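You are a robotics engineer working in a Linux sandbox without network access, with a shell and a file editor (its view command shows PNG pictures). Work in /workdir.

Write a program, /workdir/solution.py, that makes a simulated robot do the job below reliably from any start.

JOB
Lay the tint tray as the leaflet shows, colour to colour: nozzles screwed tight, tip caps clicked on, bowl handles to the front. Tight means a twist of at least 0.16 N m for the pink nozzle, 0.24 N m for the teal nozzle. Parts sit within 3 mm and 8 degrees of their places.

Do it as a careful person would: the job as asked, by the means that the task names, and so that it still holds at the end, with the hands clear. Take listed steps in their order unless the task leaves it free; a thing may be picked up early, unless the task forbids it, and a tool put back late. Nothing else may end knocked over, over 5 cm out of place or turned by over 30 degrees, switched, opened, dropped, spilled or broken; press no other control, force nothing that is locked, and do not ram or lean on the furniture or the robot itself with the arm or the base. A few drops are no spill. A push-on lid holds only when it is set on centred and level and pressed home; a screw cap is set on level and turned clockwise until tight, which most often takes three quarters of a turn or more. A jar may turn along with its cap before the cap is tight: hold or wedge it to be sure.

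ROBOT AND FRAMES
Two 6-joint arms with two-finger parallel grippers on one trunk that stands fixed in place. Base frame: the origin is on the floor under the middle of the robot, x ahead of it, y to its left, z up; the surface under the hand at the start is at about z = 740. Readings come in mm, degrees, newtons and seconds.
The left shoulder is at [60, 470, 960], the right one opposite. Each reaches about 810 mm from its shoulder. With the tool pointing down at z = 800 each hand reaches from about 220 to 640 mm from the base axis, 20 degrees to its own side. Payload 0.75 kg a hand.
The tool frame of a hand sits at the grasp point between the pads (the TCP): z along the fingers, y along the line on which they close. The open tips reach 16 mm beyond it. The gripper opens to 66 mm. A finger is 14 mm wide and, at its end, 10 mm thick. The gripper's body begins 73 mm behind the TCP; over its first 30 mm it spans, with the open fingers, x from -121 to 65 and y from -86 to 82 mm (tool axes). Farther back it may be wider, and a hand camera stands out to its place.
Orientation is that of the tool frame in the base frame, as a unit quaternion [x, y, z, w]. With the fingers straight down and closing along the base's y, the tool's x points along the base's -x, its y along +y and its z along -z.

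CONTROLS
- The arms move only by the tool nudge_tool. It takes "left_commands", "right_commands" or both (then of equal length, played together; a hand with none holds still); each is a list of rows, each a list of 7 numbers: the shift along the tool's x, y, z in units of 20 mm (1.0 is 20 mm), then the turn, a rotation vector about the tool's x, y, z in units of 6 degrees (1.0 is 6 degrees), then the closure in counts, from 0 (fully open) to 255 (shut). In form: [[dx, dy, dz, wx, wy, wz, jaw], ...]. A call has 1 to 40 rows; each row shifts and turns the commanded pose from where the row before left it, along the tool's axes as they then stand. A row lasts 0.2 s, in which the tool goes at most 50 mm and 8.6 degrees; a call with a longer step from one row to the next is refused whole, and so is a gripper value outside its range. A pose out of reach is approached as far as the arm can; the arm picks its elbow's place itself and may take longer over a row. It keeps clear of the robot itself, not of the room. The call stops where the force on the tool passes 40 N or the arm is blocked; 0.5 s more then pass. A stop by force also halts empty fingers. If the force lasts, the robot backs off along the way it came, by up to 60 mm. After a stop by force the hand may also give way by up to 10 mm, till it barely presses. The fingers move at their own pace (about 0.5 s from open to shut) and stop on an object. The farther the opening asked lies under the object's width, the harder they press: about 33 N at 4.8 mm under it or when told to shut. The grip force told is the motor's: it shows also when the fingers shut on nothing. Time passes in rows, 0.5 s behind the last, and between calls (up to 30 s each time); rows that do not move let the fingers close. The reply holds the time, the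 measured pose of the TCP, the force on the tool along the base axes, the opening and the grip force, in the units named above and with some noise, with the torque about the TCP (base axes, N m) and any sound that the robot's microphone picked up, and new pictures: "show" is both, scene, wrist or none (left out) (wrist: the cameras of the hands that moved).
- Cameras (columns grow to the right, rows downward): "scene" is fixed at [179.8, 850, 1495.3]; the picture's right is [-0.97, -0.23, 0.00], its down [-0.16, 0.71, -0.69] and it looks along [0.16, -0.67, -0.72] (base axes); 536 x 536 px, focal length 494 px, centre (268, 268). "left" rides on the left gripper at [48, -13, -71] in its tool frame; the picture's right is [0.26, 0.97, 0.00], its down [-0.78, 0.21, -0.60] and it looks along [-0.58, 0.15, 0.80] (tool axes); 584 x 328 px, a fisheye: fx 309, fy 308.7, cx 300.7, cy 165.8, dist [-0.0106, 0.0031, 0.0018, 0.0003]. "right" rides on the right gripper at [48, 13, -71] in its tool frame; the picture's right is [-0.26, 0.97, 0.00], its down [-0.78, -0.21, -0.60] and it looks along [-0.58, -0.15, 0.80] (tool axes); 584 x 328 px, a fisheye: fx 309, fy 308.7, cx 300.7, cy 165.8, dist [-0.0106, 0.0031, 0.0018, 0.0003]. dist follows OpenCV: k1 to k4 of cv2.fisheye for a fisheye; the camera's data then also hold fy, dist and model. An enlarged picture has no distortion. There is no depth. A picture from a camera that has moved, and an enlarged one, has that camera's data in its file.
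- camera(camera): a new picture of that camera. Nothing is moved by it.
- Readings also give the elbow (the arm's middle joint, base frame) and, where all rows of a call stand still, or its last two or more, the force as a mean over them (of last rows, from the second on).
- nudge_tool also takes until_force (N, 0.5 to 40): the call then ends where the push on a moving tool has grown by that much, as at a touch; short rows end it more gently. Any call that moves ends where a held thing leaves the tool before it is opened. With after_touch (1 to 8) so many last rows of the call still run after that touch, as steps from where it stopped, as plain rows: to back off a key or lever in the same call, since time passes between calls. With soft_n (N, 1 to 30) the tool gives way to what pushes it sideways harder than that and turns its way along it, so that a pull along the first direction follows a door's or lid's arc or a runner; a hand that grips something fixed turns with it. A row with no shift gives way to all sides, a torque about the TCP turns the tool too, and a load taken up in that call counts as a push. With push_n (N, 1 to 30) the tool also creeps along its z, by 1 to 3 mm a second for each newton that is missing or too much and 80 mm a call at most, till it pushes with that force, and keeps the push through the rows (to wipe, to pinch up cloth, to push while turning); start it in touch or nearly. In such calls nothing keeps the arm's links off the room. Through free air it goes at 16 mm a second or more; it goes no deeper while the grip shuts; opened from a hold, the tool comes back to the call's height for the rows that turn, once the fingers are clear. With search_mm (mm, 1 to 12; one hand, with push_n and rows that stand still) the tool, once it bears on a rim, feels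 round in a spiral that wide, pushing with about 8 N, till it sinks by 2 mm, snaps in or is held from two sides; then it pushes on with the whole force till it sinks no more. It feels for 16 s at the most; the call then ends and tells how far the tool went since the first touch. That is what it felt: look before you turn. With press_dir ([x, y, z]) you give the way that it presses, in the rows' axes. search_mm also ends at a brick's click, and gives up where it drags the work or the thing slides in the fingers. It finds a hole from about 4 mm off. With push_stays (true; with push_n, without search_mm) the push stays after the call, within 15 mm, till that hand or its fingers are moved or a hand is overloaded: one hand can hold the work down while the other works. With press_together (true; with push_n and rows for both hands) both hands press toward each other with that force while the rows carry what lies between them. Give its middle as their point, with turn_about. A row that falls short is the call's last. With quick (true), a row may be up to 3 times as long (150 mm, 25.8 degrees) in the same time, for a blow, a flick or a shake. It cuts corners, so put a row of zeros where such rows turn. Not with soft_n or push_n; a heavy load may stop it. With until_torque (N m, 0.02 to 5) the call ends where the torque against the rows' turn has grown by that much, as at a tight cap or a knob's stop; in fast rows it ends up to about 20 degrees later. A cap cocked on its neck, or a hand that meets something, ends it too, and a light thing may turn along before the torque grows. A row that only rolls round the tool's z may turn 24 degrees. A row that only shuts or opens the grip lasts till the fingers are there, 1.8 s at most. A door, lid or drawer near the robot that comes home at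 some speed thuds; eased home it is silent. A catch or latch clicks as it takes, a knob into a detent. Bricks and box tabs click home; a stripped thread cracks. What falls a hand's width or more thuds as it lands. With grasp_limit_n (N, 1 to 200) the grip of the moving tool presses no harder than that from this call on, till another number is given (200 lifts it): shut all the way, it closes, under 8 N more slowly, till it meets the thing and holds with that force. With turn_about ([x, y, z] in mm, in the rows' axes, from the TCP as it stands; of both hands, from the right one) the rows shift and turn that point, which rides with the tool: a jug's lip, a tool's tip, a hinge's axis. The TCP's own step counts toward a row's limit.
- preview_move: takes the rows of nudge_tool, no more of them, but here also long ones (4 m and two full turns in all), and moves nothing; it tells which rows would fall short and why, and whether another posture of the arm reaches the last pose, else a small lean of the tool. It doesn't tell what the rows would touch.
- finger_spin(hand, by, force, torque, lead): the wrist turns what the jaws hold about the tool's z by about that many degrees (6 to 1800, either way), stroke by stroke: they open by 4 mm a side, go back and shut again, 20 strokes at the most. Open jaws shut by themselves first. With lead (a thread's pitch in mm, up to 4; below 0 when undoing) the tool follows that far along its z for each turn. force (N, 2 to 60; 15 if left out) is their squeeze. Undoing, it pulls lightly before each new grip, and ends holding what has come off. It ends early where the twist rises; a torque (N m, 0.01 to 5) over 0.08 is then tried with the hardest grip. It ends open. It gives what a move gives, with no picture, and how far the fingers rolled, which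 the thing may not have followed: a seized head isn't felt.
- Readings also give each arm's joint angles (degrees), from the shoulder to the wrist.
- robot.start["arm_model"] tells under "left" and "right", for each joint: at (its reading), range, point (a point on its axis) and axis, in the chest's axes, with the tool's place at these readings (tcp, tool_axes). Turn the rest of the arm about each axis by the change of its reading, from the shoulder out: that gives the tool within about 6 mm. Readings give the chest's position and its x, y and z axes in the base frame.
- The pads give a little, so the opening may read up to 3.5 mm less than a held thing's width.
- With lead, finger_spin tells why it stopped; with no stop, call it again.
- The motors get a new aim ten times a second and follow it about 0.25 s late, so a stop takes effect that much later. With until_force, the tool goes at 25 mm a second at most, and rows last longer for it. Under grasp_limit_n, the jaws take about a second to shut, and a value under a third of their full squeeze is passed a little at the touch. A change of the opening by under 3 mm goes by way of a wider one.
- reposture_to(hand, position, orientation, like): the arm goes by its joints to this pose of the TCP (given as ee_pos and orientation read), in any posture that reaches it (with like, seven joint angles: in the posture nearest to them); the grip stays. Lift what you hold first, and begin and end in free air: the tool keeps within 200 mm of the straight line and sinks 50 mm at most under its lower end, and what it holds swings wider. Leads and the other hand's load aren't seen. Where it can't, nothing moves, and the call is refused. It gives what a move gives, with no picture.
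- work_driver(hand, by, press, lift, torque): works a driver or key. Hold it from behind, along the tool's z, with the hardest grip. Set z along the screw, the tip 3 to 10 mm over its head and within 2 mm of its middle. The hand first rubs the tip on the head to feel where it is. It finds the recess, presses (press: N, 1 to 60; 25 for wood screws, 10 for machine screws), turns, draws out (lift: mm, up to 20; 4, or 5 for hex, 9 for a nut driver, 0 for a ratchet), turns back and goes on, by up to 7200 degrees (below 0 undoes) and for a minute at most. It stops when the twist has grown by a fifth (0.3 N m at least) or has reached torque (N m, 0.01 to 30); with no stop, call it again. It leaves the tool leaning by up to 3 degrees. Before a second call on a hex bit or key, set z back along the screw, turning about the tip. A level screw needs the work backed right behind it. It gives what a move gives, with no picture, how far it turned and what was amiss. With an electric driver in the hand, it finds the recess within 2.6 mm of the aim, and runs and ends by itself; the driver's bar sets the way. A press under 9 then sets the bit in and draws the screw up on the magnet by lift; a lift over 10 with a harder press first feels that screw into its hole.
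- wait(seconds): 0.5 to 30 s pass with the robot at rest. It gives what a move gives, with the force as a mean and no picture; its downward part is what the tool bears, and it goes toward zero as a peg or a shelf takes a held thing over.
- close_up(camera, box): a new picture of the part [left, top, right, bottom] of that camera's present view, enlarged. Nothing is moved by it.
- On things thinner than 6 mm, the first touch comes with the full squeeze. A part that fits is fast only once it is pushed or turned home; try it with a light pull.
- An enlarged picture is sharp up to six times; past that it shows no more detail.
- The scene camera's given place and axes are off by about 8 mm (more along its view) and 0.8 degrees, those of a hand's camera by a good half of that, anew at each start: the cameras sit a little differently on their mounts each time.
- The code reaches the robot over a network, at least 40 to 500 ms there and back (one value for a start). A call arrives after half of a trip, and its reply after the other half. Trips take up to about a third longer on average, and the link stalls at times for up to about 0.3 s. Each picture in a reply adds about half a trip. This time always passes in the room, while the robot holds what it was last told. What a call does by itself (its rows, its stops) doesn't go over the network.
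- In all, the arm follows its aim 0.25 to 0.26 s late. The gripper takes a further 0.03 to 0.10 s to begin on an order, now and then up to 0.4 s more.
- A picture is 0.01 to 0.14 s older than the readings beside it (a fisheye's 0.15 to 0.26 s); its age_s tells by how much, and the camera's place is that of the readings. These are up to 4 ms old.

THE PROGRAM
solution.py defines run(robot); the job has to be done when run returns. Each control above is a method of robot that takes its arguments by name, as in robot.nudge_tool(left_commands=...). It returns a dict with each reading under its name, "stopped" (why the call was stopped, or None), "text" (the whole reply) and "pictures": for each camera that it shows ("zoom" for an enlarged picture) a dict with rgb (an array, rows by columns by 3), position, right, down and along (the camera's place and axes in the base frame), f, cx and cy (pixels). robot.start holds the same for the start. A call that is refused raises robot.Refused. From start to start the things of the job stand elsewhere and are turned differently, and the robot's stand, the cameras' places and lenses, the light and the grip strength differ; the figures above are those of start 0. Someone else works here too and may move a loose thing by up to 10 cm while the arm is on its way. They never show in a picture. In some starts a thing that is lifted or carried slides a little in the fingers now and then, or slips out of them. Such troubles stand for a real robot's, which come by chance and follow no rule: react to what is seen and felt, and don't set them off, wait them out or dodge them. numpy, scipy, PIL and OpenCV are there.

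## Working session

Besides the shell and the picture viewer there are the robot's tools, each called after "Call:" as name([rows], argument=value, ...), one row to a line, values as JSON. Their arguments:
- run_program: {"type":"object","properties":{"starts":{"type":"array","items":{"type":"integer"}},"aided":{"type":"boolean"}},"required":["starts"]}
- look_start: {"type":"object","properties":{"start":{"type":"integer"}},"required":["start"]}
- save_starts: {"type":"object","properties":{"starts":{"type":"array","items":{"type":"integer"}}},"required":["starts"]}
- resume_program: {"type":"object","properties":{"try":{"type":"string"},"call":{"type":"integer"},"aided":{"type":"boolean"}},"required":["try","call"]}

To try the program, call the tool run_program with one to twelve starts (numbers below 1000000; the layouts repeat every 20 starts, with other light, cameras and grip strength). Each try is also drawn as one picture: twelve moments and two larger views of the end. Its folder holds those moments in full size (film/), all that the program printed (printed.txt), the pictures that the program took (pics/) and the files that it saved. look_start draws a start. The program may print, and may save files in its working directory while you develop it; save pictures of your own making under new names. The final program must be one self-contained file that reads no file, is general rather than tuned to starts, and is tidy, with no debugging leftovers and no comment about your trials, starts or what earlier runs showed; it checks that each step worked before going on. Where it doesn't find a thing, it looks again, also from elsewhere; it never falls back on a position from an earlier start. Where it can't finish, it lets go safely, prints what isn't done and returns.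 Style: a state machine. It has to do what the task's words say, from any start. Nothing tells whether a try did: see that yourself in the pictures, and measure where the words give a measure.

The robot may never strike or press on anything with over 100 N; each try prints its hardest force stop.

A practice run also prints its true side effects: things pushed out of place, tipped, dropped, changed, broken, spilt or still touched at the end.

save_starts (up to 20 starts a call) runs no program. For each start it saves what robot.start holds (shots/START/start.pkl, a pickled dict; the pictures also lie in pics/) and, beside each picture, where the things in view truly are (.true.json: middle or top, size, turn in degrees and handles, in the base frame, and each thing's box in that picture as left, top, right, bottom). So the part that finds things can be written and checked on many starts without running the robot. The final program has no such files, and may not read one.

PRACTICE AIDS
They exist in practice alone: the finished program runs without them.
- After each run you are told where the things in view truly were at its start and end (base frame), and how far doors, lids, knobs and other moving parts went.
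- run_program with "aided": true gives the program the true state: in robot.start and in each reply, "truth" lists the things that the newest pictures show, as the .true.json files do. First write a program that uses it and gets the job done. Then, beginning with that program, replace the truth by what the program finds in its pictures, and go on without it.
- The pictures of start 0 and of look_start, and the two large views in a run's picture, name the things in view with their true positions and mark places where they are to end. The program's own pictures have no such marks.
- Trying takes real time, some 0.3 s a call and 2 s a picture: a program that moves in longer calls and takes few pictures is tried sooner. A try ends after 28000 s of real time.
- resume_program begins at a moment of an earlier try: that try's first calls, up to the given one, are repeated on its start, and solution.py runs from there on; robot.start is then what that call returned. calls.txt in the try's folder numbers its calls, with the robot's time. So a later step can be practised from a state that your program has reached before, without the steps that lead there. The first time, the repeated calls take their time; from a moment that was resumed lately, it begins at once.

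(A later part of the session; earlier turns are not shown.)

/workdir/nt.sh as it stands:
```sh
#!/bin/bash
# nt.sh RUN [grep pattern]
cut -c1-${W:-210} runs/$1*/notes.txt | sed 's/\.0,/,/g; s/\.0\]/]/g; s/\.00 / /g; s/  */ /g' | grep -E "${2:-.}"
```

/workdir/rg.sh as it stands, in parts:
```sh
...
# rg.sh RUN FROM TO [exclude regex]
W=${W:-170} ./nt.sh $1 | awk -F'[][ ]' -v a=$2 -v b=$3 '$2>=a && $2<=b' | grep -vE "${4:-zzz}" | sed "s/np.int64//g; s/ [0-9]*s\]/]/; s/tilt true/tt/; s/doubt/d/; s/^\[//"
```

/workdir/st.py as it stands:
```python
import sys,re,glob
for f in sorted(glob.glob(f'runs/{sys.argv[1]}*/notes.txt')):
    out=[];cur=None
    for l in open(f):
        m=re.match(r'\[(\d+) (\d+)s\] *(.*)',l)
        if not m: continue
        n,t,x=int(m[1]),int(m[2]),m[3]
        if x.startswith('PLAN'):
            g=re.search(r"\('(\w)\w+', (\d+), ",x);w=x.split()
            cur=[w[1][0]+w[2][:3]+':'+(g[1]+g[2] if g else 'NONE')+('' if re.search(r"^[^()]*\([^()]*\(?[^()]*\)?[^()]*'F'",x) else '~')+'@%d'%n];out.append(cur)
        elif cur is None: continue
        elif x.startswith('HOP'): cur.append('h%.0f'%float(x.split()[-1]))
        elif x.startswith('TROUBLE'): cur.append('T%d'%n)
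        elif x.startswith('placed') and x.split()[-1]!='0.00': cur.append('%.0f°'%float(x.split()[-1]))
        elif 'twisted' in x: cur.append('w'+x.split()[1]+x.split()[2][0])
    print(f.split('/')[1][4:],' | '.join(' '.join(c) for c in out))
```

Call:
run_program(starts=[100,101,102,103,104,108,109,112,113,114,115], aided=true)

```text
start 100: the program ran to its end; ended at 2399 s after 1375 calls; force stops 8, the hardest at 40 N; side effects: none; picture: runs/039_start100/film.png
truly, at the start (base frame, mm): tint tray middle [331.0, 198.0, 766.0], turned -86.0 degrees; pink colour bowl middle [473.0, 460.0, 766.0], turned -20.0 degrees; pink banded bottle middle [527.0, -76.0, 797.0], turned 173.0 degrees; pink tint tube middle [223.0, -72.0, 750.0], turned -3.0 degrees; pink colour brush middle [483.0, 210.0, 753.0], turned 180.0 degrees; teal colour bowl middle [285.0, 491.0, 766.0], turned 21.0 degrees; teal banded bottle middle [557.0, 1.0, 797.0], turned 98.0 degrees; teal tint tube middle [313.0, -88.0, 750.0], turned 3.0 degrees; teal colour brush middle [536.0, 179.0, 753.0], turned 180.0 degrees; pink nozzle middle [458.0, -11.0, 765.0], turned -88.0 degrees; pink tip cap middle [405.0, -39.0, 749.0], turned -85.0 degrees; teal nozzle middle [456.0, -110.0, 765.0], turned -66.0 degrees; teal tip cap middle [390.0, -134.0, 749.0], turned -130.0 degrees; brush rest middle [509.0, 194.0, 745.0], turned -91.0 degrees
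truly, at the end (base frame, mm): tint tray middle [331.0, 197.0, 766.0], turned -86.0 degrees; pink colour bowl middle [275.0, 274.0, 773.0], turned -175.0 degrees; pink banded bottle middle [391.0, 238.0, 804.0], turned -60.0 degrees; pink tint tube middle [392.0, 293.0, 807.0], turned 4.0 degrees; pink colour brush middle [383.0, 338.0, 842.0], turned 4.0 degrees; teal colour bowl middle [284.0, 114.0, 773.0], turned -176.0 degrees; teal banded bottle middle [397.0, 165.0, 804.0], turned 81.0 degrees; teal tint tube middle [404.0, 110.0, 807.0], turned -176.0 degrees; teal colour brush middle [402.0, 62.0, 842.0], turned -177.0 degrees; pink nozzle middle [391.0, 238.0, 872.0], turned -83.0 degrees; pink tip cap middle [391.0, 238.0, 895.0], turned 138.0 degrees; teal nozzle middle [397.0, 165.0, 872.0], turned -80.0 degrees; teal tip cap middle [397.0, 165.0, 895.0], turned 142.0 degrees; pink mailer right front ear middle [255.0, 862.0, 741.0], turned to -0.0 degrees (shut 90.0, open 0.0); pink mailer right inner wall middle [335.0, 784.0, 741.0], turned to -0.0 degrees (shut 90.0, open 0.0); pink mailer right wall top middle [335.0, 817.0, 741.0], turned to -0.0 degrees (shut 90.0, open 0.0)
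truly, parts that move: pink mailer right front ear turns from 90 (shut) to 0 (open) degrees: -0 at the start, -0 to -0 on the way, -0 at the end; pink mailer right inner wall turns from 90 (shut) to 0 (open) degrees: -0 at the start, -0 to -0 on the way, -0 at the end; pink mailer right wall top turns from 90 (shut) to 0 (open) degrees: -0 at the start, -0 to -0 on the way, -0 at the end; shampoo bottle flip lid turns from 0 (shut) to 150 (open) degrees: -0 at the start, -0 to -0 on the way, -0 at the end
Trouble: the pink tip cap is not seen well in the fingers
Trouble: the pink tip cap is not seen well in the fingers
Trouble: the pink bowl is not where it was
Trouble: the pink bowl is not where it was
Trouble: the pink bowl is not where it was
Trouble: the fingers did not close on the pink tube
Trouble: the fingers do not get round the pink tube
The tray is laid.

start 101: the program ran to its end; ended at 1841 s after 1045 calls; force stops 1, the hardest at 40 N; side effects: none; picture: runs/039_start101/film.png
truly, at the start (base frame, mm): tint tray middle [411.0, 117.0, 766.0], turned -87.0 degrees; pink colour bowl middle [597.0, 439.0, 766.0], turned -171.0 degrees; pink banded bottle middle [676.0, -8.0, 797.0], turned -122.0 degrees; pink tint tube middle [348.0, -178.0, 750.0], turned -14.0 degrees; pink colour brush middle [562.0, 222.0, 753.0], turned -177.0 degrees; teal colour bowl middle [399.0, 409.0, 766.0], turned 85.0 degrees; teal banded bottle middle [662.0, -155.0, 797.0], turned -153.0 degrees; teal tint tube middle [427.0, -137.0, 750.0], turned 1.0 degrees; teal colour brush middle [617.0, 194.0, 753.0], turned -177.0 degrees; pink nozzle middle [575.0, -127.0, 765.0], turned -96.0 degrees; pink tip cap middle [527.0, -119.0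, 749.0], turned -98.0 degrees; teal nozzle middle [550.0, -213.0, 765.0], turned -114.0 degrees; teal tip cap middle [489.0, -105.0, 749.0], turned -115.0 degrees; brush rest middle [590.0, 208.0, 745.0], turned -88.0 degrees
truly, at the end (base frame, mm): tint tray middle [411.0, 118.0, 766.0], turned -87.0 degrees; pink colour bowl middle [353.0, 195.0, 773.0], turned -177.0 degrees; pink banded bottle middle [471.0, 157.0, 804.0], turned 120.0 degrees; pink tint tube middle [471.0, 213.0, 807.0], turned 3.0 degrees; pink colour brush middle [465.0, 260.0, 842.0], turned 3.0 degrees; teal colour bowl middle [364.0, 34.0, 773.0], turned -176.0 degrees; teal banded bottle middle [475.0, 86.0, 804.0], turned 154.0 degrees; teal tint tube middle [482.0, 30.0, 807.0], turned -179.0 degrees; teal colour brush middle [476.0, -20.0, 842.0], turned -176.0 degrees; pink nozzle middle [471.0, 157.0, 872.0], turned -134.0 degrees; pink tip cap middle [471.0, 157.0, 895.0], turned 73.0 degrees; teal nozzle middle [475.0, 86.0, 872.0], turned -161.0 degrees; teal tip cap middle [475.0, 86.0, 895.0], turned -48.0 degrees; pink mailer right front ear middle [355.0, 762.0, 741.0], turned to -0.0 degrees (shut 90.0, open 0.0)
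truly, parts that move: pink mailer right front ear turns from 90 (shut) to 0 (open) degrees: -0 at the start, -0 to -0 on the way, -0 at the end; pink mailer right inner wall turns from 90 (shut) to 0 (open) degrees: -0 at the start, -0 to -0 on the way, -0 at the end; pink mailer right wall top turns from 90 (shut) to 0 (open) degrees: -0 at the start, -0 to -0 on the way, -0 at the end; pink mailer front wall turns from 90 (shut) to 0 (open) degrees: 0 at the start, 0 to 0 on the way, 0 at the end
The tray is laid.

start 102: the program ran to its end; ended at 1867 s after 1006 calls; force stops 0; side effects: none; picture: runs/039_start102/film.png
truly, at the start (base frame, mm): tint tray middle [353.0, 56.0, 766.0], turned -88.0 degrees; pink colour bowl middle [538.0, 395.0, 766.0], turned -15.0 degrees; pink banded bottle middle [594.0, -240.0, 797.0], turned 135.0 degrees; pink tint tube middle [287.0, -200.0, 750.0], turned 15.0 degrees; pink colour brush middle [543.0, 132.0, 753.0], turned 170.0 degrees; teal colour bowl middle [350.0, 356.0, 766.0], turned 30.0 degrees; teal banded bottle middle [543.0, -64.0, 797.0], turned 90.0 degrees; teal tint tube middle [373.0, -198.0, 750.0], turned 3.0 degrees; teal colour brush middle [590.0, 93.0, 753.0], turned 170.0 degrees; pink nozzle middle [569.0, -128.0, 765.0], turned -122.0 degrees; pink tip cap middle [464.0, -188.0, 749.0], turned 100.0 degrees; teal nozzle middle [503.0, -142.0, 765.0], turned 171.0 degrees; teal tip cap middle [528.0, -191.0, 749.0], turned -59.0 degrees; brush rest middle [567.0, 112.0, 745.0], turned -100.0 degrees
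truly, at the end (base frame, mm): tint tray middle [352.0, 56.0, 766.0], turned -88.0 degrees; pink colour bowl middle [298.0, 132.0, 773.0], turned -176.0 degrees; pink banded bottle middle [413.0, 95.0, 804.0], turned 64.0 degrees; pink tint tube middle [415.0, 150.0, 807.0], turned 3.0 degrees; pink colour brush middle [408.0, 201.0, 842.0], turned 2.0 degrees; teal colour bowl middle [304.0, -27.0, 773.0], turned -178.0 degrees; teal banded bottle middle [416.0, 23.0, 804.0], turned -30.0 degrees; teal tint tube middle [422.0, -34.0, 807.0], turned -177.0 degrees; teal colour brush middle [416.0, -82.0, 842.0], turned -179.0 degrees; pink nozzle middle [413.0, 95.0, 872.0], turned 141.0 degrees; pink tip cap middle [413.0, 95.0, 895.0], turned -114.0 degrees; teal nozzle middle [416.0, 23.0, 872.0], turned 111.0 degrees; teal tip cap middle [416.0, 23.0, 895.0], turned 54.0 degrees; pink mailer right front ear middle [304.0, 713.0, 741.0], turned to -0.0 degrees (shut 90.0, open 0.0); pink mailer front wall middle [303.0, 820.0, 741.0], turned to 0.0 degrees (shut 90.0, open 0.0); pink mailer right outer wall middle [385.0, 701.0, 741.0], turned to -0.0 degrees (shut 90.0, open 0.0)
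truly, parts that move: pink mailer right inner wall turns from 90 (shut) to 0 (open) degrees: -0 at the start, -0 to -0 on the way, -0 at the end; pink mailer right front ear turns from 90 (shut) to 0 (open) degrees: -0 at the start, -0 to -0 on the way, -0 at the end; pink mailer front wall turns from 90 (shut) to 0 (open) degrees: 0 at the start, 0 to 0 on the way, 0 at the end; pink mailer right outer wall turns from 90 (shut) to 0 (open) degrees: -0 at the start, -0 to -0 on the way, -0 at the end; pink mailer right wall top turns from 90 (shut) to 0 (open) degrees: -0 at the start, -0 to -0 on the way, -0 at the end; pink mailer right lid wing turns from 90 (shut) to 0 (open) degrees: 0 at the start, 0 to 0 on the way, 0 at the end
The tray is laid.

start 103: the program ran to its end; ended at 1727 s after 976 calls; force stops 0; side effects: none; picture: runs/039_start103/film.png
truly, at the start (base frame, mm): tint tray middle [378.0, 47.0, 766.0], turned -88.0 degrees; pink colour bowl middle [576.0, 238.0, 766.0], turned 3.0 degrees; pink banded bottle middle [581.0, -242.0, 797.0], turned -70.0 degrees; pink tint tube middle [283.0, -224.0, 750.0], turned -10.0 degrees; pink colour brush middle [546.0, 63.0, 753.0], turned -177.0 degrees; teal colour bowl middle [383.0, 354.0, 766.0], turned -99.0 degrees; teal banded bottle middle [582.0, -103.0, 797.0], turned -85.0 degrees; teal tint tube middle [363.0, -214.0, 750.0], turned -4.0 degrees; teal colour brush middle [601.0, 35.0, 753.0], turned -177.0 degrees; pink nozzle middle [553.0, -168.0, 765.0], turned -67.0 degrees; pink tip cap middle [433.0, -150.0, 749.0], turned 141.0 degrees; teal nozzle middle [487.0, -195.0, 765.0], turned -63.0 degrees; teal tip cap middle [422.0, -272.0, 749.0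], turned -75.0 degrees; brush rest middle [574.0, 49.0, 745.0], turned -88.0 degrees
truly, at the end (base frame, mm): tint tray middle [378.0, 47.0, 766.0], turned -88.0 degrees; pink colour bowl middle [324.0, 125.0, 773.0], turned -177.0 degrees; pink banded bottle middle [437.0, 85.0, 804.0], turned -101.0 degrees; pink tint tube middle [441.0, 141.0, 807.0], turned 2.0 degrees; pink colour brush middle [436.0, 189.0, 842.0], turned 4.0 degrees; teal colour bowl middle [330.0, -36.0, 773.0], turned -177.0 degrees; teal banded bottle middle [441.0, 13.0, 804.0], turned 146.0 degrees; teal tint tube middle [447.0, -43.0, 807.0], turned -176.0 degrees; teal colour brush middle [445.0, -91.0, 842.0], turned -178.0 degrees; pink nozzle middle [437.0, 85.0, 872.0], turned -94.0 degrees; pink tip cap middle [437.0, 85.0, 895.0], turned -156.0 degrees; teal nozzle middle [441.0, 13.0, 872.0], turned -107.0 degrees; teal tip cap middle [441.0, 13.0, 895.0], turned 57.0 degrees; pink mailer right front ear middle [304.0, 713.0, 741.0], turned to -0.0 degrees (shut 90.0, open 0.0); pink mailer front wall middle [303.0, 820.0, 741.0], turned to 0.0 degrees (shut 90.0, open 0.0); pink mailer right outer wall middle [385.0, 701.0, 741.0], turned to -0.0 degrees (shut 90.0, open 0.0)
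truly, parts that move: pink mailer right front ear turns from 90 (shut) to 0 (open) degrees: -0 at the start, -0 to -0 on the way, -0 at the end; pink mailer front wall turns from 90 (shut) to 0 (open) degrees: 0 at the start, 0 to 0 on the way, 0 at the end; pink mailer right lid wing turns from 90 (shut) to 0 (open) degrees: 0 at the start, 0 to 0 on the way, 0 at the end; pink mailer right inner wall turns from 90 (shut) to 0 (open) degrees: -0 at the start, -0 to -0 on the way, -0 at the end; pink mailer right wall top turns from 90 (shut) to 0 (open) degrees: -0 at the start, -0 to -0 on the way, -0 at the end; pink mailer right outer wall turns from 90 (shut) to 0 (open) degrees: -0 at the start, -0 to -0 on the way, -0 at the end
The tray is laid.

start 104: the program ran to its end; ended at 1942 s after 1136 calls; force stops 0; side effects: none; picture: runs/039_start104/film.png
truly, at the start (base frame, mm): tint tray middle [325.0, 210.0, 766.0], turned -90.0 degrees; pink colour bowl middle [509.0, 491.0, 766.0], turned -21.0 degrees; pink banded bottle middle [582.0, -71.0, 797.0], turned -148.0 degrees; pink tint tube middle [242.0, -83.0, 750.0], turned -3.0 degrees; pink colour brush middle [507.0, 257.0, 753.0], turned 176.0 degrees; teal colour bowl middle [322.0, 515.0, 766.0], turned -88.0 degrees; teal banded bottle middle [631.0, 69.0, 797.0], turned -119.0 degrees; teal tint tube middle [327.0, -42.0, 750.0], turned -5.0 degrees; teal colour brush middle [558.0, 223.0, 753.0], turned 176.0 degrees; pink nozzle middle [499.0, 67.0, 765.0], turned -85.0 degrees; pink tip cap middle [438.0, 20.0, 749.0], turned -93.0 degrees; teal nozzle middle [423.0, -35.0, 765.0], turned -58.0 degrees; teal tip cap middle [475.0, -23.0, 749.0], turned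 -105.0 degrees; brush rest middle [533.0, 240.0, 745.0], turned -95.0 degrees
truly, at the end (base frame, mm): tint tray middle [325.0, 210.0, 766.0], turned -90.0 degrees; pink colour bowl middle [273.0, 290.0, 773.0], turned -179.0 degrees; pink banded bottle middle [388.0, 246.0, 804.0], turned 7.0 degrees; pink tint tube middle [392.0, 302.0, 807.0], turned -1.0 degrees; pink colour brush middle [386.0, 348.0, 842.0], turned -179.0 degrees; teal colour bowl middle [275.0, 130.0, 773.0], turned -180.0 degrees; teal banded bottle middle [387.0, 174.0, 804.0], turned -136.0 degrees; teal tint tube middle [392.0, 118.0, 807.0], turned 180.0 degrees; teal colour brush middle [387.0, 68.0, 842.0], turned 179.0 degrees; pink nozzle middle [388.0, 246.0, 872.0], turned 22.0 degrees; pink tip cap middle [388.0, 246.0, 895.0], turned 83.0 degrees; teal nozzle middle [387.0, 174.0, 872.0], turned 20.0 degrees; teal tip cap middle [388.0, 174.0, 895.0], turned 175.0 degrees; pink mailer right front ear middle [254.0, 863.0, 741.0], turned to -0.0 degrees (shut 90.0, open 0.0); pink mailer right inner wall middle [335.0, 784.0, 741.0], turned to -0.0 degrees (shut 90.0, open 0.0); pink mailer right wall top middle [335.0, 817.0, 741.0], turned to -0.0 degrees (shut 90.0, open 0.0)
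truly, parts that move: pink mailer right front ear turns from 90 (shut) to 0 (open) degrees: -0 at the start, -0 to -0 on the way, -0 at the end; pink mailer right inner wall turns from 90 (shut) to 0 (open) degrees: -0 at the start, -0 to -0 on the way, -0 at the end; pink mailer right wall top turns from 90 (shut) to 0 (open) degrees: -0 at the start, -0 to -0 on the way, -0 at the end
Trouble: the pink tip cap is not seen well in the fingers
Trouble: the pink tip cap is not seen well in the fingers
The tray is laid.

start 108: the program ran to its end; ended at 1912 s after 1187 calls; force stops 0; side effects: none; picture: runs/039_start108/film.png
truly, at the start (base frame, mm): tint tray middle [303.0, 209.0, 766.0], turned -89.0 degrees; pink colour bowl middle [482.0, 469.0, 766.0], turned -97.0 degrees; pink banded bottle middle [478.0, 56.0, 797.0], turned 21.0 degrees; pink tint tube middle [228.0, -87.0, 750.0], turned -1.0 degrees; pink colour brush middle [464.0, 246.0, 753.0], turned 173.0 degrees; teal colour bowl middle [316.0, 520.0, 766.0], turned 6.0 degrees; teal banded bottle middle [591.0, 10.0, 797.0], turned 165.0 degrees; teal tint tube middle [303.0, -59.0, 750.0], turned -6.0 degrees; teal colour brush middle [514.0, 209.0, 753.0], turned 173.0 degrees; pink nozzle middle [479.0, -22.0, 765.0], turned 173.0 degrees; pink tip cap middle [410.0, -38.0, 749.0], turned -95.0 degrees; teal nozzle middle [451.0, -114.0, 765.0], turned -69.0 degrees; teal tip cap middle [377.0, -24.0, 749.0], turned -84.0 degrees; brush rest middle [489.0, 228.0, 745.0], turned -97.0 degrees; tint tray leaflet middle [680.0, 377.0, 873.0], turned -93.0 degrees
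truly, at the end (base frame, mm): tint tray middle [303.0, 210.0, 766.0], turned -89.0 degrees; pink colour bowl middle [248.0, 289.0, 773.0], turned -177.0 degrees; pink banded bottle middle [364.0, 248.0, 804.0], turned 79.0 degrees; pink tint tube middle [367.0, 303.0, 807.0], turned 1.0 degrees; pink colour brush middle [360.0, 348.0, 842.0], turned -178.0 degrees; teal colour bowl middle [253.0, 128.0, 773.0], turned -178.0 degrees; teal banded bottle middle [365.0, 176.0, 804.0], turned 152.0 degrees; teal tint tube middle [371.0, 119.0, 807.0], turned 2.0 degrees; teal colour brush middle [365.0, 74.0, 842.0], turned 180.0 degrees; pink nozzle middle [364.0, 248.0, 872.0], turned -119.0 degrees; pink tip cap middle [364.0, 248.0, 895.0], turned -86.0 degrees; teal nozzle middle [365.0, 176.0, 872.0], turned -139.0 degrees; teal tip cap middle [365.0, 176.0, 895.0], turned 92.0 degrees; pink mailer right front ear middle [254.0, 863.0, 741.0], turned to -0.0 degrees (shut 90.0, open 0.0); pink mailer right inner wall middle [335.0, 784.0, 741.0], turned to -0.0 degrees (shut 90.0, open 0.0); pink mailer right wall top middle [335.0, 817.0, 741.0], turned to -0.0 degrees (shut 90.0, open 0.0)
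truly, parts that move: pink mailer right front ear turns from 90 (shut) to 0 (open) degrees: -0 at the start, -0 to -0 on the way, -0 at the end; pink mailer right inner wall turns from 90 (shut) to 0 (open) degrees: -0 at the start, -0 to -0 on the way, -0 at the end; pink mailer right wall top turns from 90 (shut) to 0 (open) degrees: -0 at the start, -0 to -0 on the way, -0 at the end
Trouble: the pink bowl sits askew in the fingers
The tray is laid.

start 109: the program ran to its end; ended at 2248 s after 1250 calls; force stops 0; side effects: none; picture: runs/039_start109/film.png
truly, at the start (base frame, mm): tint tray middle [334.0, 194.0, 766.0], turned -90.0 degrees; pink colour bowl middle [472.0, 478.0, 766.0], turned -7.0 degrees; pink banded bottle middle [490.0, 22.0, 797.0], turned -3.0 degrees; pink tint tube middle [232.0, -50.0, 750.0], turned 7.0 degrees; pink colour brush middle [480.0, 246.0, 753.0], turned -180.0 degrees; teal colour bowl middle [293.0, 534.0, 766.0], turned 174.0 degrees; teal banded bottle middle [376.0, -142.0, 797.0], turned -93.0 degrees; teal tint tube middle [301.0, -55.0, 750.0], turned 1.0 degrees; teal colour brush middle [534.0, 215.0, 753.0], turned -180.0 degrees; pink nozzle middle [415.0, -7.0, 765.0], turned -90.0 degrees; pink tip cap middle [371.0, -43.0, 749.0], turned -87.0 degrees; teal nozzle middle [482.0, -95.0, 765.0], turned -123.0 degrees; teal tip cap middle [351.0, -79.0, 749.0], turned -59.0 degrees; brush rest middle [507.0, 231.0, 745.0], turned -90.0 degrees; tint tray leaflet middle [701.0, 409.0, 873.0], turned -81.0 degrees
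truly, at the end (base frame, mm): tint tray middle [334.0, 194.0, 766.0], turned -90.0 degrees; pink colour bowl middle [283.0, 274.0, 773.0], turned -179.0 degrees; pink banded bottle middle [396.0, 231.0, 804.0], turned 113.0 degrees; pink tint tube middle [400.0, 286.0, 807.0], turned 0.0 degrees; pink colour brush middle [395.0, 334.0, 842.0], turned -179.0 degrees; teal colour bowl middle [282.0, 114.0, 773.0], turned -180.0 degrees; teal banded bottle middle [396.0, 158.0, 804.0], turned -71.0 degrees; teal tint tube middle [401.0, 102.0, 807.0], turned 1.0 degrees; teal colour brush middle [396.0, 55.0, 842.0], turned 180.0 degrees; pink nozzle middle [396.0, 231.0, 872.0], turned -53.0 degrees; pink tip cap middle [396.0, 231.0, 895.0], turned -62.0 degrees; teal nozzle middle [396.0, 158.0, 872.0], turned -139.0 degrees; teal tip cap middle [396.0, 158.0, 895.0], turned -49.0 degrees; pink mailer right front ear middle [254.0, 863.0, 741.0], turned to -0.0 degrees (shut 90.0, open 0.0); pink mailer right inner wall middle [335.0, 784.0, 741.0], turned to -0.0 degrees (shut 90.0, open 0.0); pink mailer right wall top middle [335.0, 817.0, 741.0], turned to -0.0 degrees (shut 90.0, open 0.0)
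truly, parts that move: pink mailer right front ear turns from 90 (shut) to 0 (open) degrees: -0 at the start, -0 to -0 on the way, -0 at the end; pink mailer right inner wall turns from 90 (shut) to 0 (open) degrees: -0 at the start, -0 to -0 on the way, -0 at the end; pink mailer right wall top turns from 90 (shut) to 0 (open) degrees: -0 at the start, -0 to -0 on the way, -0 at the end; second conditioner bottle flip lid turns from 0 (shut) to 150 (open) degrees: -0 at the start, -0 to -0 on the way, -0 at the end
Trouble: the fingers did not close on the pink tube
Trouble: the teal brush sits askew in the fingers
Trouble: the teal brush is not seen where it was put
The tray is laid.

start 112: the program ran to its end; ended at 2585 s after 1586 calls; force stops 0; side effects: none; picture: runs/039_start112/film.png
truly, at the start (base frame, mm): tint tray middle [399.0, 110.0, 766.0], turned -90.0 degrees; pink colour bowl middle [588.0, 415.0, 766.0], turned -49.0 degrees; pink banded bottle middle [641.0, -111.0, 797.0], turned 23.0 degrees; pink tint tube middle [343.0, -190.0, 750.0], turned -4.0 degrees; pink colour brush middle [586.0, 91.0, 753.0], turned 172.0 degrees; teal colour bowl middle [410.0, 405.0, 766.0], turned -176.0 degrees; teal banded bottle middle [670.0, -206.0, 797.0], turned 45.0 degrees; teal tint tube middle [423.0, -152.0, 750.0], turned -5.0 degrees; teal colour brush middle [635.0, 54.0, 753.0], turned 172.0 degrees; pink nozzle middle [566.0, -59.0, 765.0], turned -103.0 degrees; pink tip cap middle [474.0, -129.0, 749.0], turned -85.0 degrees; teal nozzle middle [543.0, -220.0, 765.0], turned -109.0 degrees; teal tip cap middle [521.0, -124.0, 749.0], turned -65.0 degrees; brush rest middle [611.0, 73.0, 745.0], turned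 -98.0 degrees
truly, at the end (base frame, mm): tint tray middle [399.0, 110.0, 766.0], turned -90.0 degrees; pink colour bowl middle [349.0, 191.0, 773.0], turned 180.0 degrees; pink banded bottle middle [462.0, 146.0, 804.0], turned -34.0 degrees; pink tint tube middle [466.0, 202.0, 807.0], turned 1.0 degrees; pink colour brush middle [463.0, 249.0, 842.0], turned 0.0 degrees; teal colour bowl middle [347.0, 29.0, 773.0], turned -180.0 degrees; teal banded bottle middle [462.0, 74.0, 804.0], turned -64.0 degrees; teal tint tube middle [465.0, 18.0, 807.0], turned -180.0 degrees; teal colour brush middle [461.0, -30.0, 842.0], turned 0.0 degrees; pink nozzle middle [462.0, 146.0, 872.0], turned -58.0 degrees; pink tip cap middle [462.0, 146.0, 895.0], turned 178.0 degrees; teal nozzle middle [462.0, 74.0, 872.0], turned -136.0 degrees; teal tip cap middle [462.0, 74.0, 895.0], turned 11.0 degrees; pink mailer right front ear middle [355.0, 762.0, 741.0], turned to -0.0 degrees (shut 90.0, open 0.0)
truly, parts that move: pink mailer right inner wall turns from 90 (shut) to 0 (open) degrees: -0 at the start, -0 to -0 on the way, -0 at the end; pink mailer right front ear turns from 90 (shut) to 0 (open) degrees: -0 at the start, -0 to -0 on the way, -0 at the end; pink mailer right wall top turns from 90 (shut) to 0 (open) degrees: -0 at the start, -0 to -0 on the way, -0 at the end
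Trouble: the left arm was stopped: stopped in row 8 (left hand): the held thing left the tool; the commanded pose is now the measured one
Trouble: the teal brush is not seen where it was put
The tray is laid.

start 113: the program ran to its end; ended at 2095 s after 1243 calls; force stops 0; side effects: none; picture: runs/039_start113/film.png
truly, at the start (base frame, mm): tint tray middle [410.0, 57.0, 766.0], turned -89.0 degrees; pink colour bowl middle [575.0, 314.0, 766.0], turned -22.0 degrees; pink banded bottle middle [618.0, -56.0, 797.0], turned -108.0 degrees; pink tint tube middle [347.0, -188.0, 750.0], turned -14.0 degrees; pink colour brush middle [571.0, 118.0, 753.0], turned 177.0 degrees; teal colour bowl middle [410.0, 351.0, 766.0], turned -2.0 degrees; teal banded bottle middle [664.0, -256.0, 797.0], turned 7.0 degrees; teal tint tube middle [430.0, -201.0, 750.0], turned -1.0 degrees; teal colour brush middle [623.0, 85.0, 753.0], turned 177.0 degrees; pink nozzle middle [567.0, -139.0, 765.0], turned -84.0 degrees; pink tip cap middle [490.0, -138.0, 749.0], turned -77.0 degrees; teal nozzle middle [584.0, -251.0, 765.0], turned -64.0 degrees; teal tip cap middle [534.0, -198.0, 749.0], turned -122.0 degrees; conditioner bottle middle [520.0, -659.0, 997.0], turned -79.0 degrees; shampoo bottle flip lid middle [500.0, -479.0, 700.0], turned to -0.0 degrees (shut 0.0, open 150.0)
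truly, at the end (base frame, mm): tint tray middle [410.0, 57.0, 766.0], turned -89.0 degrees; pink colour bowl middle [356.0, 136.0, 773.0], turned -179.0 degrees; pink banded bottle middle [472.0, 94.0, 804.0], turned 149.0 degrees; pink tint tube middle [475.0, 150.0, 807.0], turned 1.0 degrees; pink colour brush middle [471.0, 198.0, 842.0], turned 0.0 degrees; teal colour bowl middle [359.0, -24.0, 773.0], turned -179.0 degrees; teal banded bottle middle [473.0, 22.0, 804.0], turned 7.0 degrees; teal tint tube middle [477.0, -34.0, 807.0], turned -179.0 degrees; teal colour brush middle [474.0, -81.0, 842.0], turned 180.0 degrees; pink nozzle middle [472.0, 94.0, 872.0], turned -141.0 degrees; pink tip cap middle [472.0, 94.0, 895.0], turned -26.0 degrees; teal nozzle middle [473.0, 22.0, 872.0], turned -69.0 degrees; teal tip cap middle [473.0, 22.0, 895.0], turned -9.0 degrees; pink mailer right front ear middle [354.0, 713.0, 741.0], turned to -0.0 degrees (shut 90.0, open 0.0); pink mailer front wall middle [353.0, 820.0, 741.0], turned to 0.0 degrees (shut 90.0, open 0.0)
truly, parts that move: shampoo bottle flip lid turns from 0 (shut) to 150 (open) degrees: -0 at the start, -0 to -0 on the way, -0 at the end; pink mailer right inner wall turns from 90 (shut) to 0 (open) degrees: -0 at the start, -0 to -0 on the way, -0 at the end; pink mailer right front ear turns from 90 (shut) to 0 (open) degrees: -0 at the start, -0 to -0 on the way, -0 at the end; pink mailer front wall turns from 90 (shut) to 0 (open) degrees: 0 at the start, 0 to 0 on the way, 0 at the end; pink mailer right wall top turns from 90 (shut) to 0 (open) degrees: -0 at the start, -0 to -0 on the way, -0 at the end; second shampoo bottle flip lid turns from 0 (shut) to 150 (open) degrees: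 -0 at the start, -0 to -0 on the way, -0 at the end
The tray is laid.

start 114: the program ran to its end; ended at 2184 s after 1400 calls; force stops 0; side effects: none; picture: runs/039_start114/film.png
truly, at the start (base frame, mm): tint tray middle [420.0, 47.0, 766.0], turned -86.0 degrees; pink colour bowl middle [605.0, 363.0, 766.0], turned 2.0 degrees; pink banded bottle middle [613.0, -236.0, 797.0], turned 27.0 degrees; pink tint tube middle [331.0, -213.0, 750.0], turned 6.0 degrees; pink colour brush middle [577.0, 85.0, 753.0], turned -173.0 degrees; teal colour bowl middle [389.0, 328.0, 766.0], turned 27.0 degrees; teal banded bottle middle [611.0, -145.0, 797.0], turned -145.0 degrees; teal tint tube middle [410.0, -242.0, 750.0], turned -1.0 degrees; teal colour brush middle [634.0, 61.0, 753.0], turned -173.0 degrees; pink nozzle middle [570.0, -78.0, 765.0], turned -77.0 degrees; pink tip cap middle [450.0, -154.0, 749.0], turned -121.0 degrees; teal nozzle middle [543.0, -227.0, 765.0], turned -43.0 degrees; teal tip cap middle [535.0, -157.0, 749.0], turned -49.0 degrees; brush rest middle [606.0, 73.0, 745.0], turned -84.0 degrees; conditioner bottle middle [520.0, -659.0, 997.0], turned -79.0 degrees
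truly, at the end (base frame, mm): tint tray middle [420.0, 47.0, 766.0], turned -86.0 degrees; pink colour bowl middle [363.0, 123.0, 773.0], turned -176.0 degrees; pink banded bottle middle [480.0, 88.0, 804.0], turned 12.0 degrees; pink tint tube middle [481.0, 143.0, 807.0], turned 4.0 degrees; pink colour brush middle [470.0, 188.0, 842.0], turned -2.0 degrees; teal colour bowl middle [375.0, -36.0, 773.0], turned -176.0 degrees; teal banded bottle middle [485.0, 16.0, 804.0], turned 115.0 degrees; teal tint tube middle [492.0, -40.0, 807.0], turned -177.0 degrees; teal colour brush middle [489.0, -87.0, 842.0], turned -176.0 degrees; pink nozzle middle [480.0, 88.0, 872.0], turned 142.0 degrees; pink tip cap middle [480.0, 88.0, 895.0], turned -27.0 degrees; teal nozzle middle [485.0, 16.0, 872.0], turned -53.0 degrees; teal tip cap middle [485.0, 16.0, 895.0], turned 22.0 degrees; pink mailer right front ear middle [354.0, 713.0, 741.0], turned to -0.0 degrees (shut 90.0, open 0.0); pink mailer front wall middle [353.0, 820.0, 741.0], turned to 0.0 degrees (shut 90.0, open 0.0)
truly, parts that move: pink mailer right front ear turns from 90 (shut) to 0 (open) degrees: -0 at the start, -0 to -0 on the way, -0 at the end; pink mailer front wall turns from 90 (shut) to 0 (open) degrees: 0 at the start, 0 to 0 on the way, 0 at the end; pink mailer right inner wall turns from 90 (shut) to 0 (open) degrees: -0 at the start, -0 to -0 on the way, -0 at the end; pink mailer right wall top turns from 90 (shut) to 0 (open) degrees: -0 at the start, -0 to -0 on the way, -0 at the end
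The tray is laid.

start 115: the program ran to its end; ended at 2245 s after 1267 calls; force stops 0; side effects: none; picture: runs/039_start115/film.png
truly, at the start (base frame, mm): tint tray middle [331.0, 149.0, 766.0], turned -88.0 degrees; pink colour bowl middle [469.0, 450.0, 766.0], turned -8.0 degrees; pink banded bottle middle [605.0, -92.0, 797.0], turned 50.0 degrees; pink tint tube middle [247.0, -110.0, 750.0], turned -12.0 degrees; pink colour brush middle [478.0, 175.0, 753.0], turned -180.0 degrees; teal colour bowl middle [304.0, 437.0, 766.0], turned 88.0 degrees; teal banded bottle middle [635.0, 75.0, 797.0], turned 136.0 degrees; teal tint tube middle [321.0, -101.0, 750.0], turned 0.0 degrees; teal colour brush middle [532.0, 145.0, 753.0], turned -180.0 degrees; pink nozzle middle [524.0, -28.0, 765.0], turned 14.0 degrees; pink tip cap middle [482.0, 19.0, 749.0], turned -104.0 degrees; teal nozzle middle [437.0, -130.0, 765.0], turned -101.0 degrees; teal tip cap middle [380.0, -168.0, 749.0], turned -120.0 degrees; brush rest middle [505.0, 160.0, 745.0], turned -90.0 degrees
truly, at the end (base frame, mm): tint tray middle [331.0, 149.0, 766.0], turned -88.0 degrees; pink colour bowl middle [277.0, 226.0, 773.0], turned -178.0 degrees; pink banded bottle middle [392.0, 187.0, 804.0], turned -173.0 degrees; pink tint tube middle [394.0, 243.0, 807.0], turned 1.0 degrees; pink colour brush middle [388.0, 293.0, 842.0], turned -179.0 degrees; teal colour bowl middle [282.0, 67.0, 773.0], turned -178.0 degrees; teal banded bottle middle [395.0, 116.0, 804.0], turned -95.0 degrees; teal tint tube middle [400.0, 59.0, 807.0], turned 3.0 degrees; teal colour brush middle [396.0, 14.0, 842.0], turned -178.0 degrees; pink nozzle middle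 [392.0, 187.0, 872.0], turned 133.0 degrees; pink tip cap middle [392.0, 187.0, 895.0], turned -92.0 degrees; teal nozzle middle [395.0, 116.0, 872.0], turned -173.0 degrees; teal tip cap middle [395.0, 116.0, 895.0], turned 4.0 degrees; pink mailer right front ear middle [255.0, 812.0, 741.0], turned to -0.0 degrees (shut 90.0, open 0.0); pink mailer right inner wall middle [335.0, 734.0, 741.0], turned to -0.0 degrees (shut 90.0, open 0.0); pink mailer right wall top middle [335.0, 767.0, 741.0], turned to -0.0 degrees (shut 90.0, open 0.0)
truly, parts that move: pink mailer right front ear turns from 90 (shut) to 0 (open) degrees: -0 at the start, -0 to -0 on the way, -0 at the end; pink mailer right inner wall turns from 90 (shut) to 0 (open) degrees: -0 at the start, -0 to -0 on the way, -0 at the end; pink mailer right wall top turns from 90 (shut) to 0 (open) degrees: -0 at the start, -0 to -0 on the way, -0 at the end; shampoo bottle flip lid turns from 0 (shut) to 150 (open) degrees: -0 at the start, -0 to -0 on the way, -0 at the end
Trouble: the pink nozzle is not where it was
Trouble: the teal tip cap is not where it was
Trouble: the teal tip cap is not where it was
The tray is laid.
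```

```bash
cd /workdir; export OMP_NUM_THREADS=1 OPENBLAS_NUM_THREADS=1; python st.py 039 | cut -c1-200 | head -30; W=230 ./nt.sh 039_start100 'PLAN|TROUBLE|DRAW|text|stop' | sed 's/np.int64//g; s/array//g' | cut -c1-230 | head -70; W=230 ./nt.sh 039_start101 'stop' | cut -c1-230
```

```text
start100 tbot:l2@61 h1 | pbot:l3@110 h1 | pnoz:l0@167 h12 h13 h12 h12 h5 w0F w0F w1T w1T | tnoz:l4@355 h13 h6 w0F w0F w1T w1T | ptip:l2@503 T532 | ptip:l30@539 T548 | ptip:l30~@555 h1 | ptip:l0@577 h-
start101 tbot:r3@63 h-0 | pbot:r25@128 h0 | pnoz:r5@188 h7 w0F w0T w0T | tnoz:r4@308 h12 h5 w0F w0F w1T w1T | ttip:r4@468 h-1 | ptip:r1~@513 h-2 | ptip:l1@549 h1 | ttub:r20~@594 h-3 23° | ttub:r0@636 
start102 pbot:r3@63 h0 | tbot:r1@118 h0 | tnoz:r0@182 h6 w0F w0T w0T | pnoz:r4@294 h13 h6 w0F w0T w0T | ttip:r0@439 h2 | ptip:r3@489 h0 | ttub:r37~@538 h-2 35° | ttub:r13@575 h-1 1° | ptub:r22~@635 h-
start103 pbru:l5~@64 h1 -64° | pbot:r3@106 h-1 | tbot:r2@151 h0 | tnoz:r0@201 h13 h14 h6 w0F w0T w0T | pnoz:r4@367 h6 w0F w0T w0T | ttip:r3@484 h0 | ptip:r4@524 h-0 | ptub:r21~@565 h-2 59° | ptub:l15@
start104 tbot:l3@62 h0 | pbot:l5@120 h1 | tnoz:l0@179 h6 w0F w0F w1T w1T | pnoz:l0@296 h13 h13 h13 h13 h5 w0F w0T w0T | ptip:l2@454 T483 | ptip:l30@490 T502 | ptip:l30~@509 h1 | ptip:l0@533 h-1 | ttip
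start108 pbot:l0@65 h-0 | tbot:l3@131 h0 | pnoz:l4@190 h6 w0T w0T | tnoz:r5@292 h6 w0F w0T w0F w1T | ttip:l1@430 h-1 | ptip:l2@481 h0 | ptub:l41~@527 h4 h4 35° | ptub:l17@592 h-0 -0° | ttub:l36~@653 h
start109 pbot:l1@83 h0 | tbot:l3@134 h0 | pnoz:l0@196 h5 w0T w0T | tnoz:l4@300 h14 h6 w0F w0F w1T w1T | ptip:l2@450 h0 | ttip:l2@498 h-0 | ptub:l52~@541 T560 | ptub:l47~@575 h6 h7 51° | ptub:l18@648 h
start112 pbru:l10~@64 h2 -31° | pbot:r3@154 h1 | tbot:r4@219 h0 | tnoz:r4@267 h6 w0F w0F w1T w1T | pnoz:r4~@393 h1 | pnoz:l0@447 h13 h13 h13 h13 h13 h13 h13 h12 h13 h13 h13 h5 w0F w0T w0T | ttip:r3@73
start113 pbot:r3@63 h0 | tbot:r3@112 h0 | pnoz:r4@162 h13 h15 h13 h13 h13 h13 h6 w0F w0T w0T | tnoz:r4@363 h13 h13 h13 h13 h13 h6 w0F w0T w0T | ttip:r3@599 h-0 | ptip:r4@653 h1 | ptub:r20~@692 h-2 -81
start114 pbru:l11~@63 h2 2° | tbru:l43~@110 h3 59° | pbot:r3@163 h0 | tbot:r2@212 h1 | tnoz:r3@257 h13 h13 h13 h13 h14 h13 h13 h13 h13 h13 h13 h6 w0T w0F w1T | pnoz:r4@617 h13 h13 h12 h13 h5 w0T w0T |
start115 tbot:l3@61 h0 | pbot:l46~@121 | tbru:l59~@206 h1 59° | tbru:l7~@252 h3 14° | pbot:l4@304 h1 | tnoz:r4@362 h12 h5 w0F w0T w0T | pnoz:l4@499 T503 | pnoz:l4@512 h6 w0F w0T w0T | ptip:l2@623 h-0 
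[61 167s] PLAN teal bottle [('left', 2, (210), 1.9, 'F')]
[110 262s] PLAN pink bottle [('left', 3, (210), 2.4, 'F')]
[167 340s] PLAN pink nozzle [('left', 0, (345), 2.3, 'F')]
[335 624s] text: stopped in row 10 (left hand): the torque grew by the amount asked; the commanded pose is now the measured one
[345 639s] text: stopped in row 9 (left hand): the torque grew by the amount asked; the commanded pose is now the measured one
[355 648s] PLAN teal nozzle [('left', 4, (120), 3.4, 'F')]
[481 878s] text: stopped in row 6 (left hand): the torque grew by the amount asked; the commanded pose is now the measured one
[493 894s] text: stopped in row 7 (left hand): the torque grew by the amount asked; the commanded pose is now the measured one
[503 903s] PLAN pink tip cap [('left', 2, (90), 2, 'F')]
[532 956s] TROUBLE the pink tip cap is not seen well in the fingers 
[539 974s] PLAN pink tip cap [('left', 30, (0), 4, 'F')]
[548 994s] TROUBLE the pink tip cap is not seen well in the fingers 
[555 1014s] PLAN pink tip cap [('left', 30, (0), 4.4, ([ 57., -241., -2.])), ('left', 0, (240), 2.3, 'F')]
[577 1048s] PLAN pink tip cap [('left', 0, (240), 2.5, 'F')]
[619 1121s] text: heard: snap
[626 1126s] PLAN teal tip cap [('left', 3, (135), 2.9, 'F')]
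[674 1193s] text: heard: snap
[682 1200s] PLAN teal tube [('left', 37, (15), 9, ([-68., 28., 33.])), ('left', 13, (0), 5.1, ([66., 92., 7.])), ('left', 30, (0), 1.5, 'F')]
[721 1284s] PLAN teal tube [('left', 13, (0), 4.9, ([66., 92., 7.])), ('left', 30, (0), 1.5, 'F')]
[723 1293s] TROUBLE the pink bowl is not where it was 
[730 1314s] PLAN teal tube [('left', 13, (0), 5.1, ([66., 92., 7.])), ('left', 30, (0), 1.5, 'F')]
[732 1326s] TROUBLE the pink bowl is not where it was 
[739 1345s] PLAN teal tube [('left', 0, (0), 5.4, ([66., 92., 7.])), ('left', 30, (180), 1.5, 'F')]
[741 1356s] TROUBLE the pink bowl is not where it was 
[748 1375s] PLAN teal tube [('left', 14, (0), 5.4, ([66., 92., 7.])), ('left', 30, (180), 1.5, 'F')]
[799 1447s] PLAN teal tube [('left', 30, (0), 1.5, 'F')]
[850 1520s] PLAN pink tube [('left', 41, (135), 14.9, ([ 14., -110., 33.])), ('left', 9, (180), 6.4, ([ 110., -215., 16.])), ('left', 0, (0), 3.3, 'F')]
[862 1565s] text: stopped in row 2 (left hand): the force on the tool passed its limit at 40 N (the readings are from after the stop); the commanded pose is now the measured one
[868 1572s] text: stopped in row 2 (left hand): the force on the tool passed its limit at 40 N (the readings are from after the stop); the commanded pose is now the measured one
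[875 1579s] text: stopped in row 1 (left hand): the force on the tool passed its limit at 40 N (the readings are from after the stop); the commanded pose is now the measured one
[877 1581s] TROUBLE the fingers did not close on the pink tube 
[886 1591s] text: stopped in row 2 (left hand): the force on the tool passed its limit at 40 N (the readings are from after the stop); the commanded pose is now the measured one
[889 1594s] text: stopped in row 2 (left hand): the force on the tool passed its limit at 40 N (the readings are from after the stop); the commanded pose is now the measured one
[892 1598s] text: stopped in row 2 (left hand): the force on the tool passed its limit at 40 N (the readings are from after the stop); the commanded pose is now the measured one
[894 1600s] text: stopped in row 2 (left hand): the force on the tool passed its limit at 40 N (the readings are from after the stop); the commanded pose is now the measured one
[896 1602s] text: stopped in row 2 (left hand): the force on the tool passed its limit at 40 N (the readings are from after the stop); the commanded pose is now the measured one
[906 1634s] PLAN pink tube [('left', 42, (135), 14.6, ([-68., 132., 33.])), ('left', 3, (0), 6.1, ([ 110., -215., 16.])), ('left', 0, (0), 3.1, 'F')]
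[927 1698s] TROUBLE the fingers do not get round the pink tube 
[941 1728s] PLAN pink tube [('left', 37, (315), 14.9, ([-68., 132., 33.])), ('left', 3, (0), 6.3, ([ 110., -215., 16.])), ('left', 0, (0), 3.2, 'F')]
[993 1830s] PLAN pink tube [('left', 3, (0), 7.5, ([-53., 22., 33.])), ('left', 1, (0), 3.7, 'F')]
[1030 1887s] PLAN pink tube [('left', 1, (0), 3.5, 'F')]
[1079 1955s] PLAN teal brush [('left', 13, (165), 4.3, 'F')]
[1139 2042s] PLAN pink brush [('left', 42, (340), 7.6, ([ 60., 140., 7.])), ('left', 14, (180), 1.5, 'F')]
[1202 2132s] PLAN pink brush [('left', 14, (0), 1.5, 'F')]
[1258 2205s] PLAN pink bowl [('left', 6, (60), 2.5, 'F')]
[1312 2281s] PLAN teal bowl [('left', 2, (90), 3.2, 'F')]
[236 451s] text: stopped in row 2 (right hand): the force on the tool passed its limit at 40 N (the readings are from after the stop); the commanded pose is now the measured one
[288 575s] text: stopped in row 4 (left hand): the torque grew by the amount asked; the commanded pose is now the measured one
[298 593s] text: stopped in row 15 (left hand): the torque grew by the amount asked; the commanded pose is now the measured one
[447 856s] text: stopped in row 9 (left hand): the torque grew by the amount asked; the commanded pose is now the measured one
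[458 871s] text: stopped in row 4 (left hand): the torque grew by the amount asked; the commanded pose is now the measured one
```

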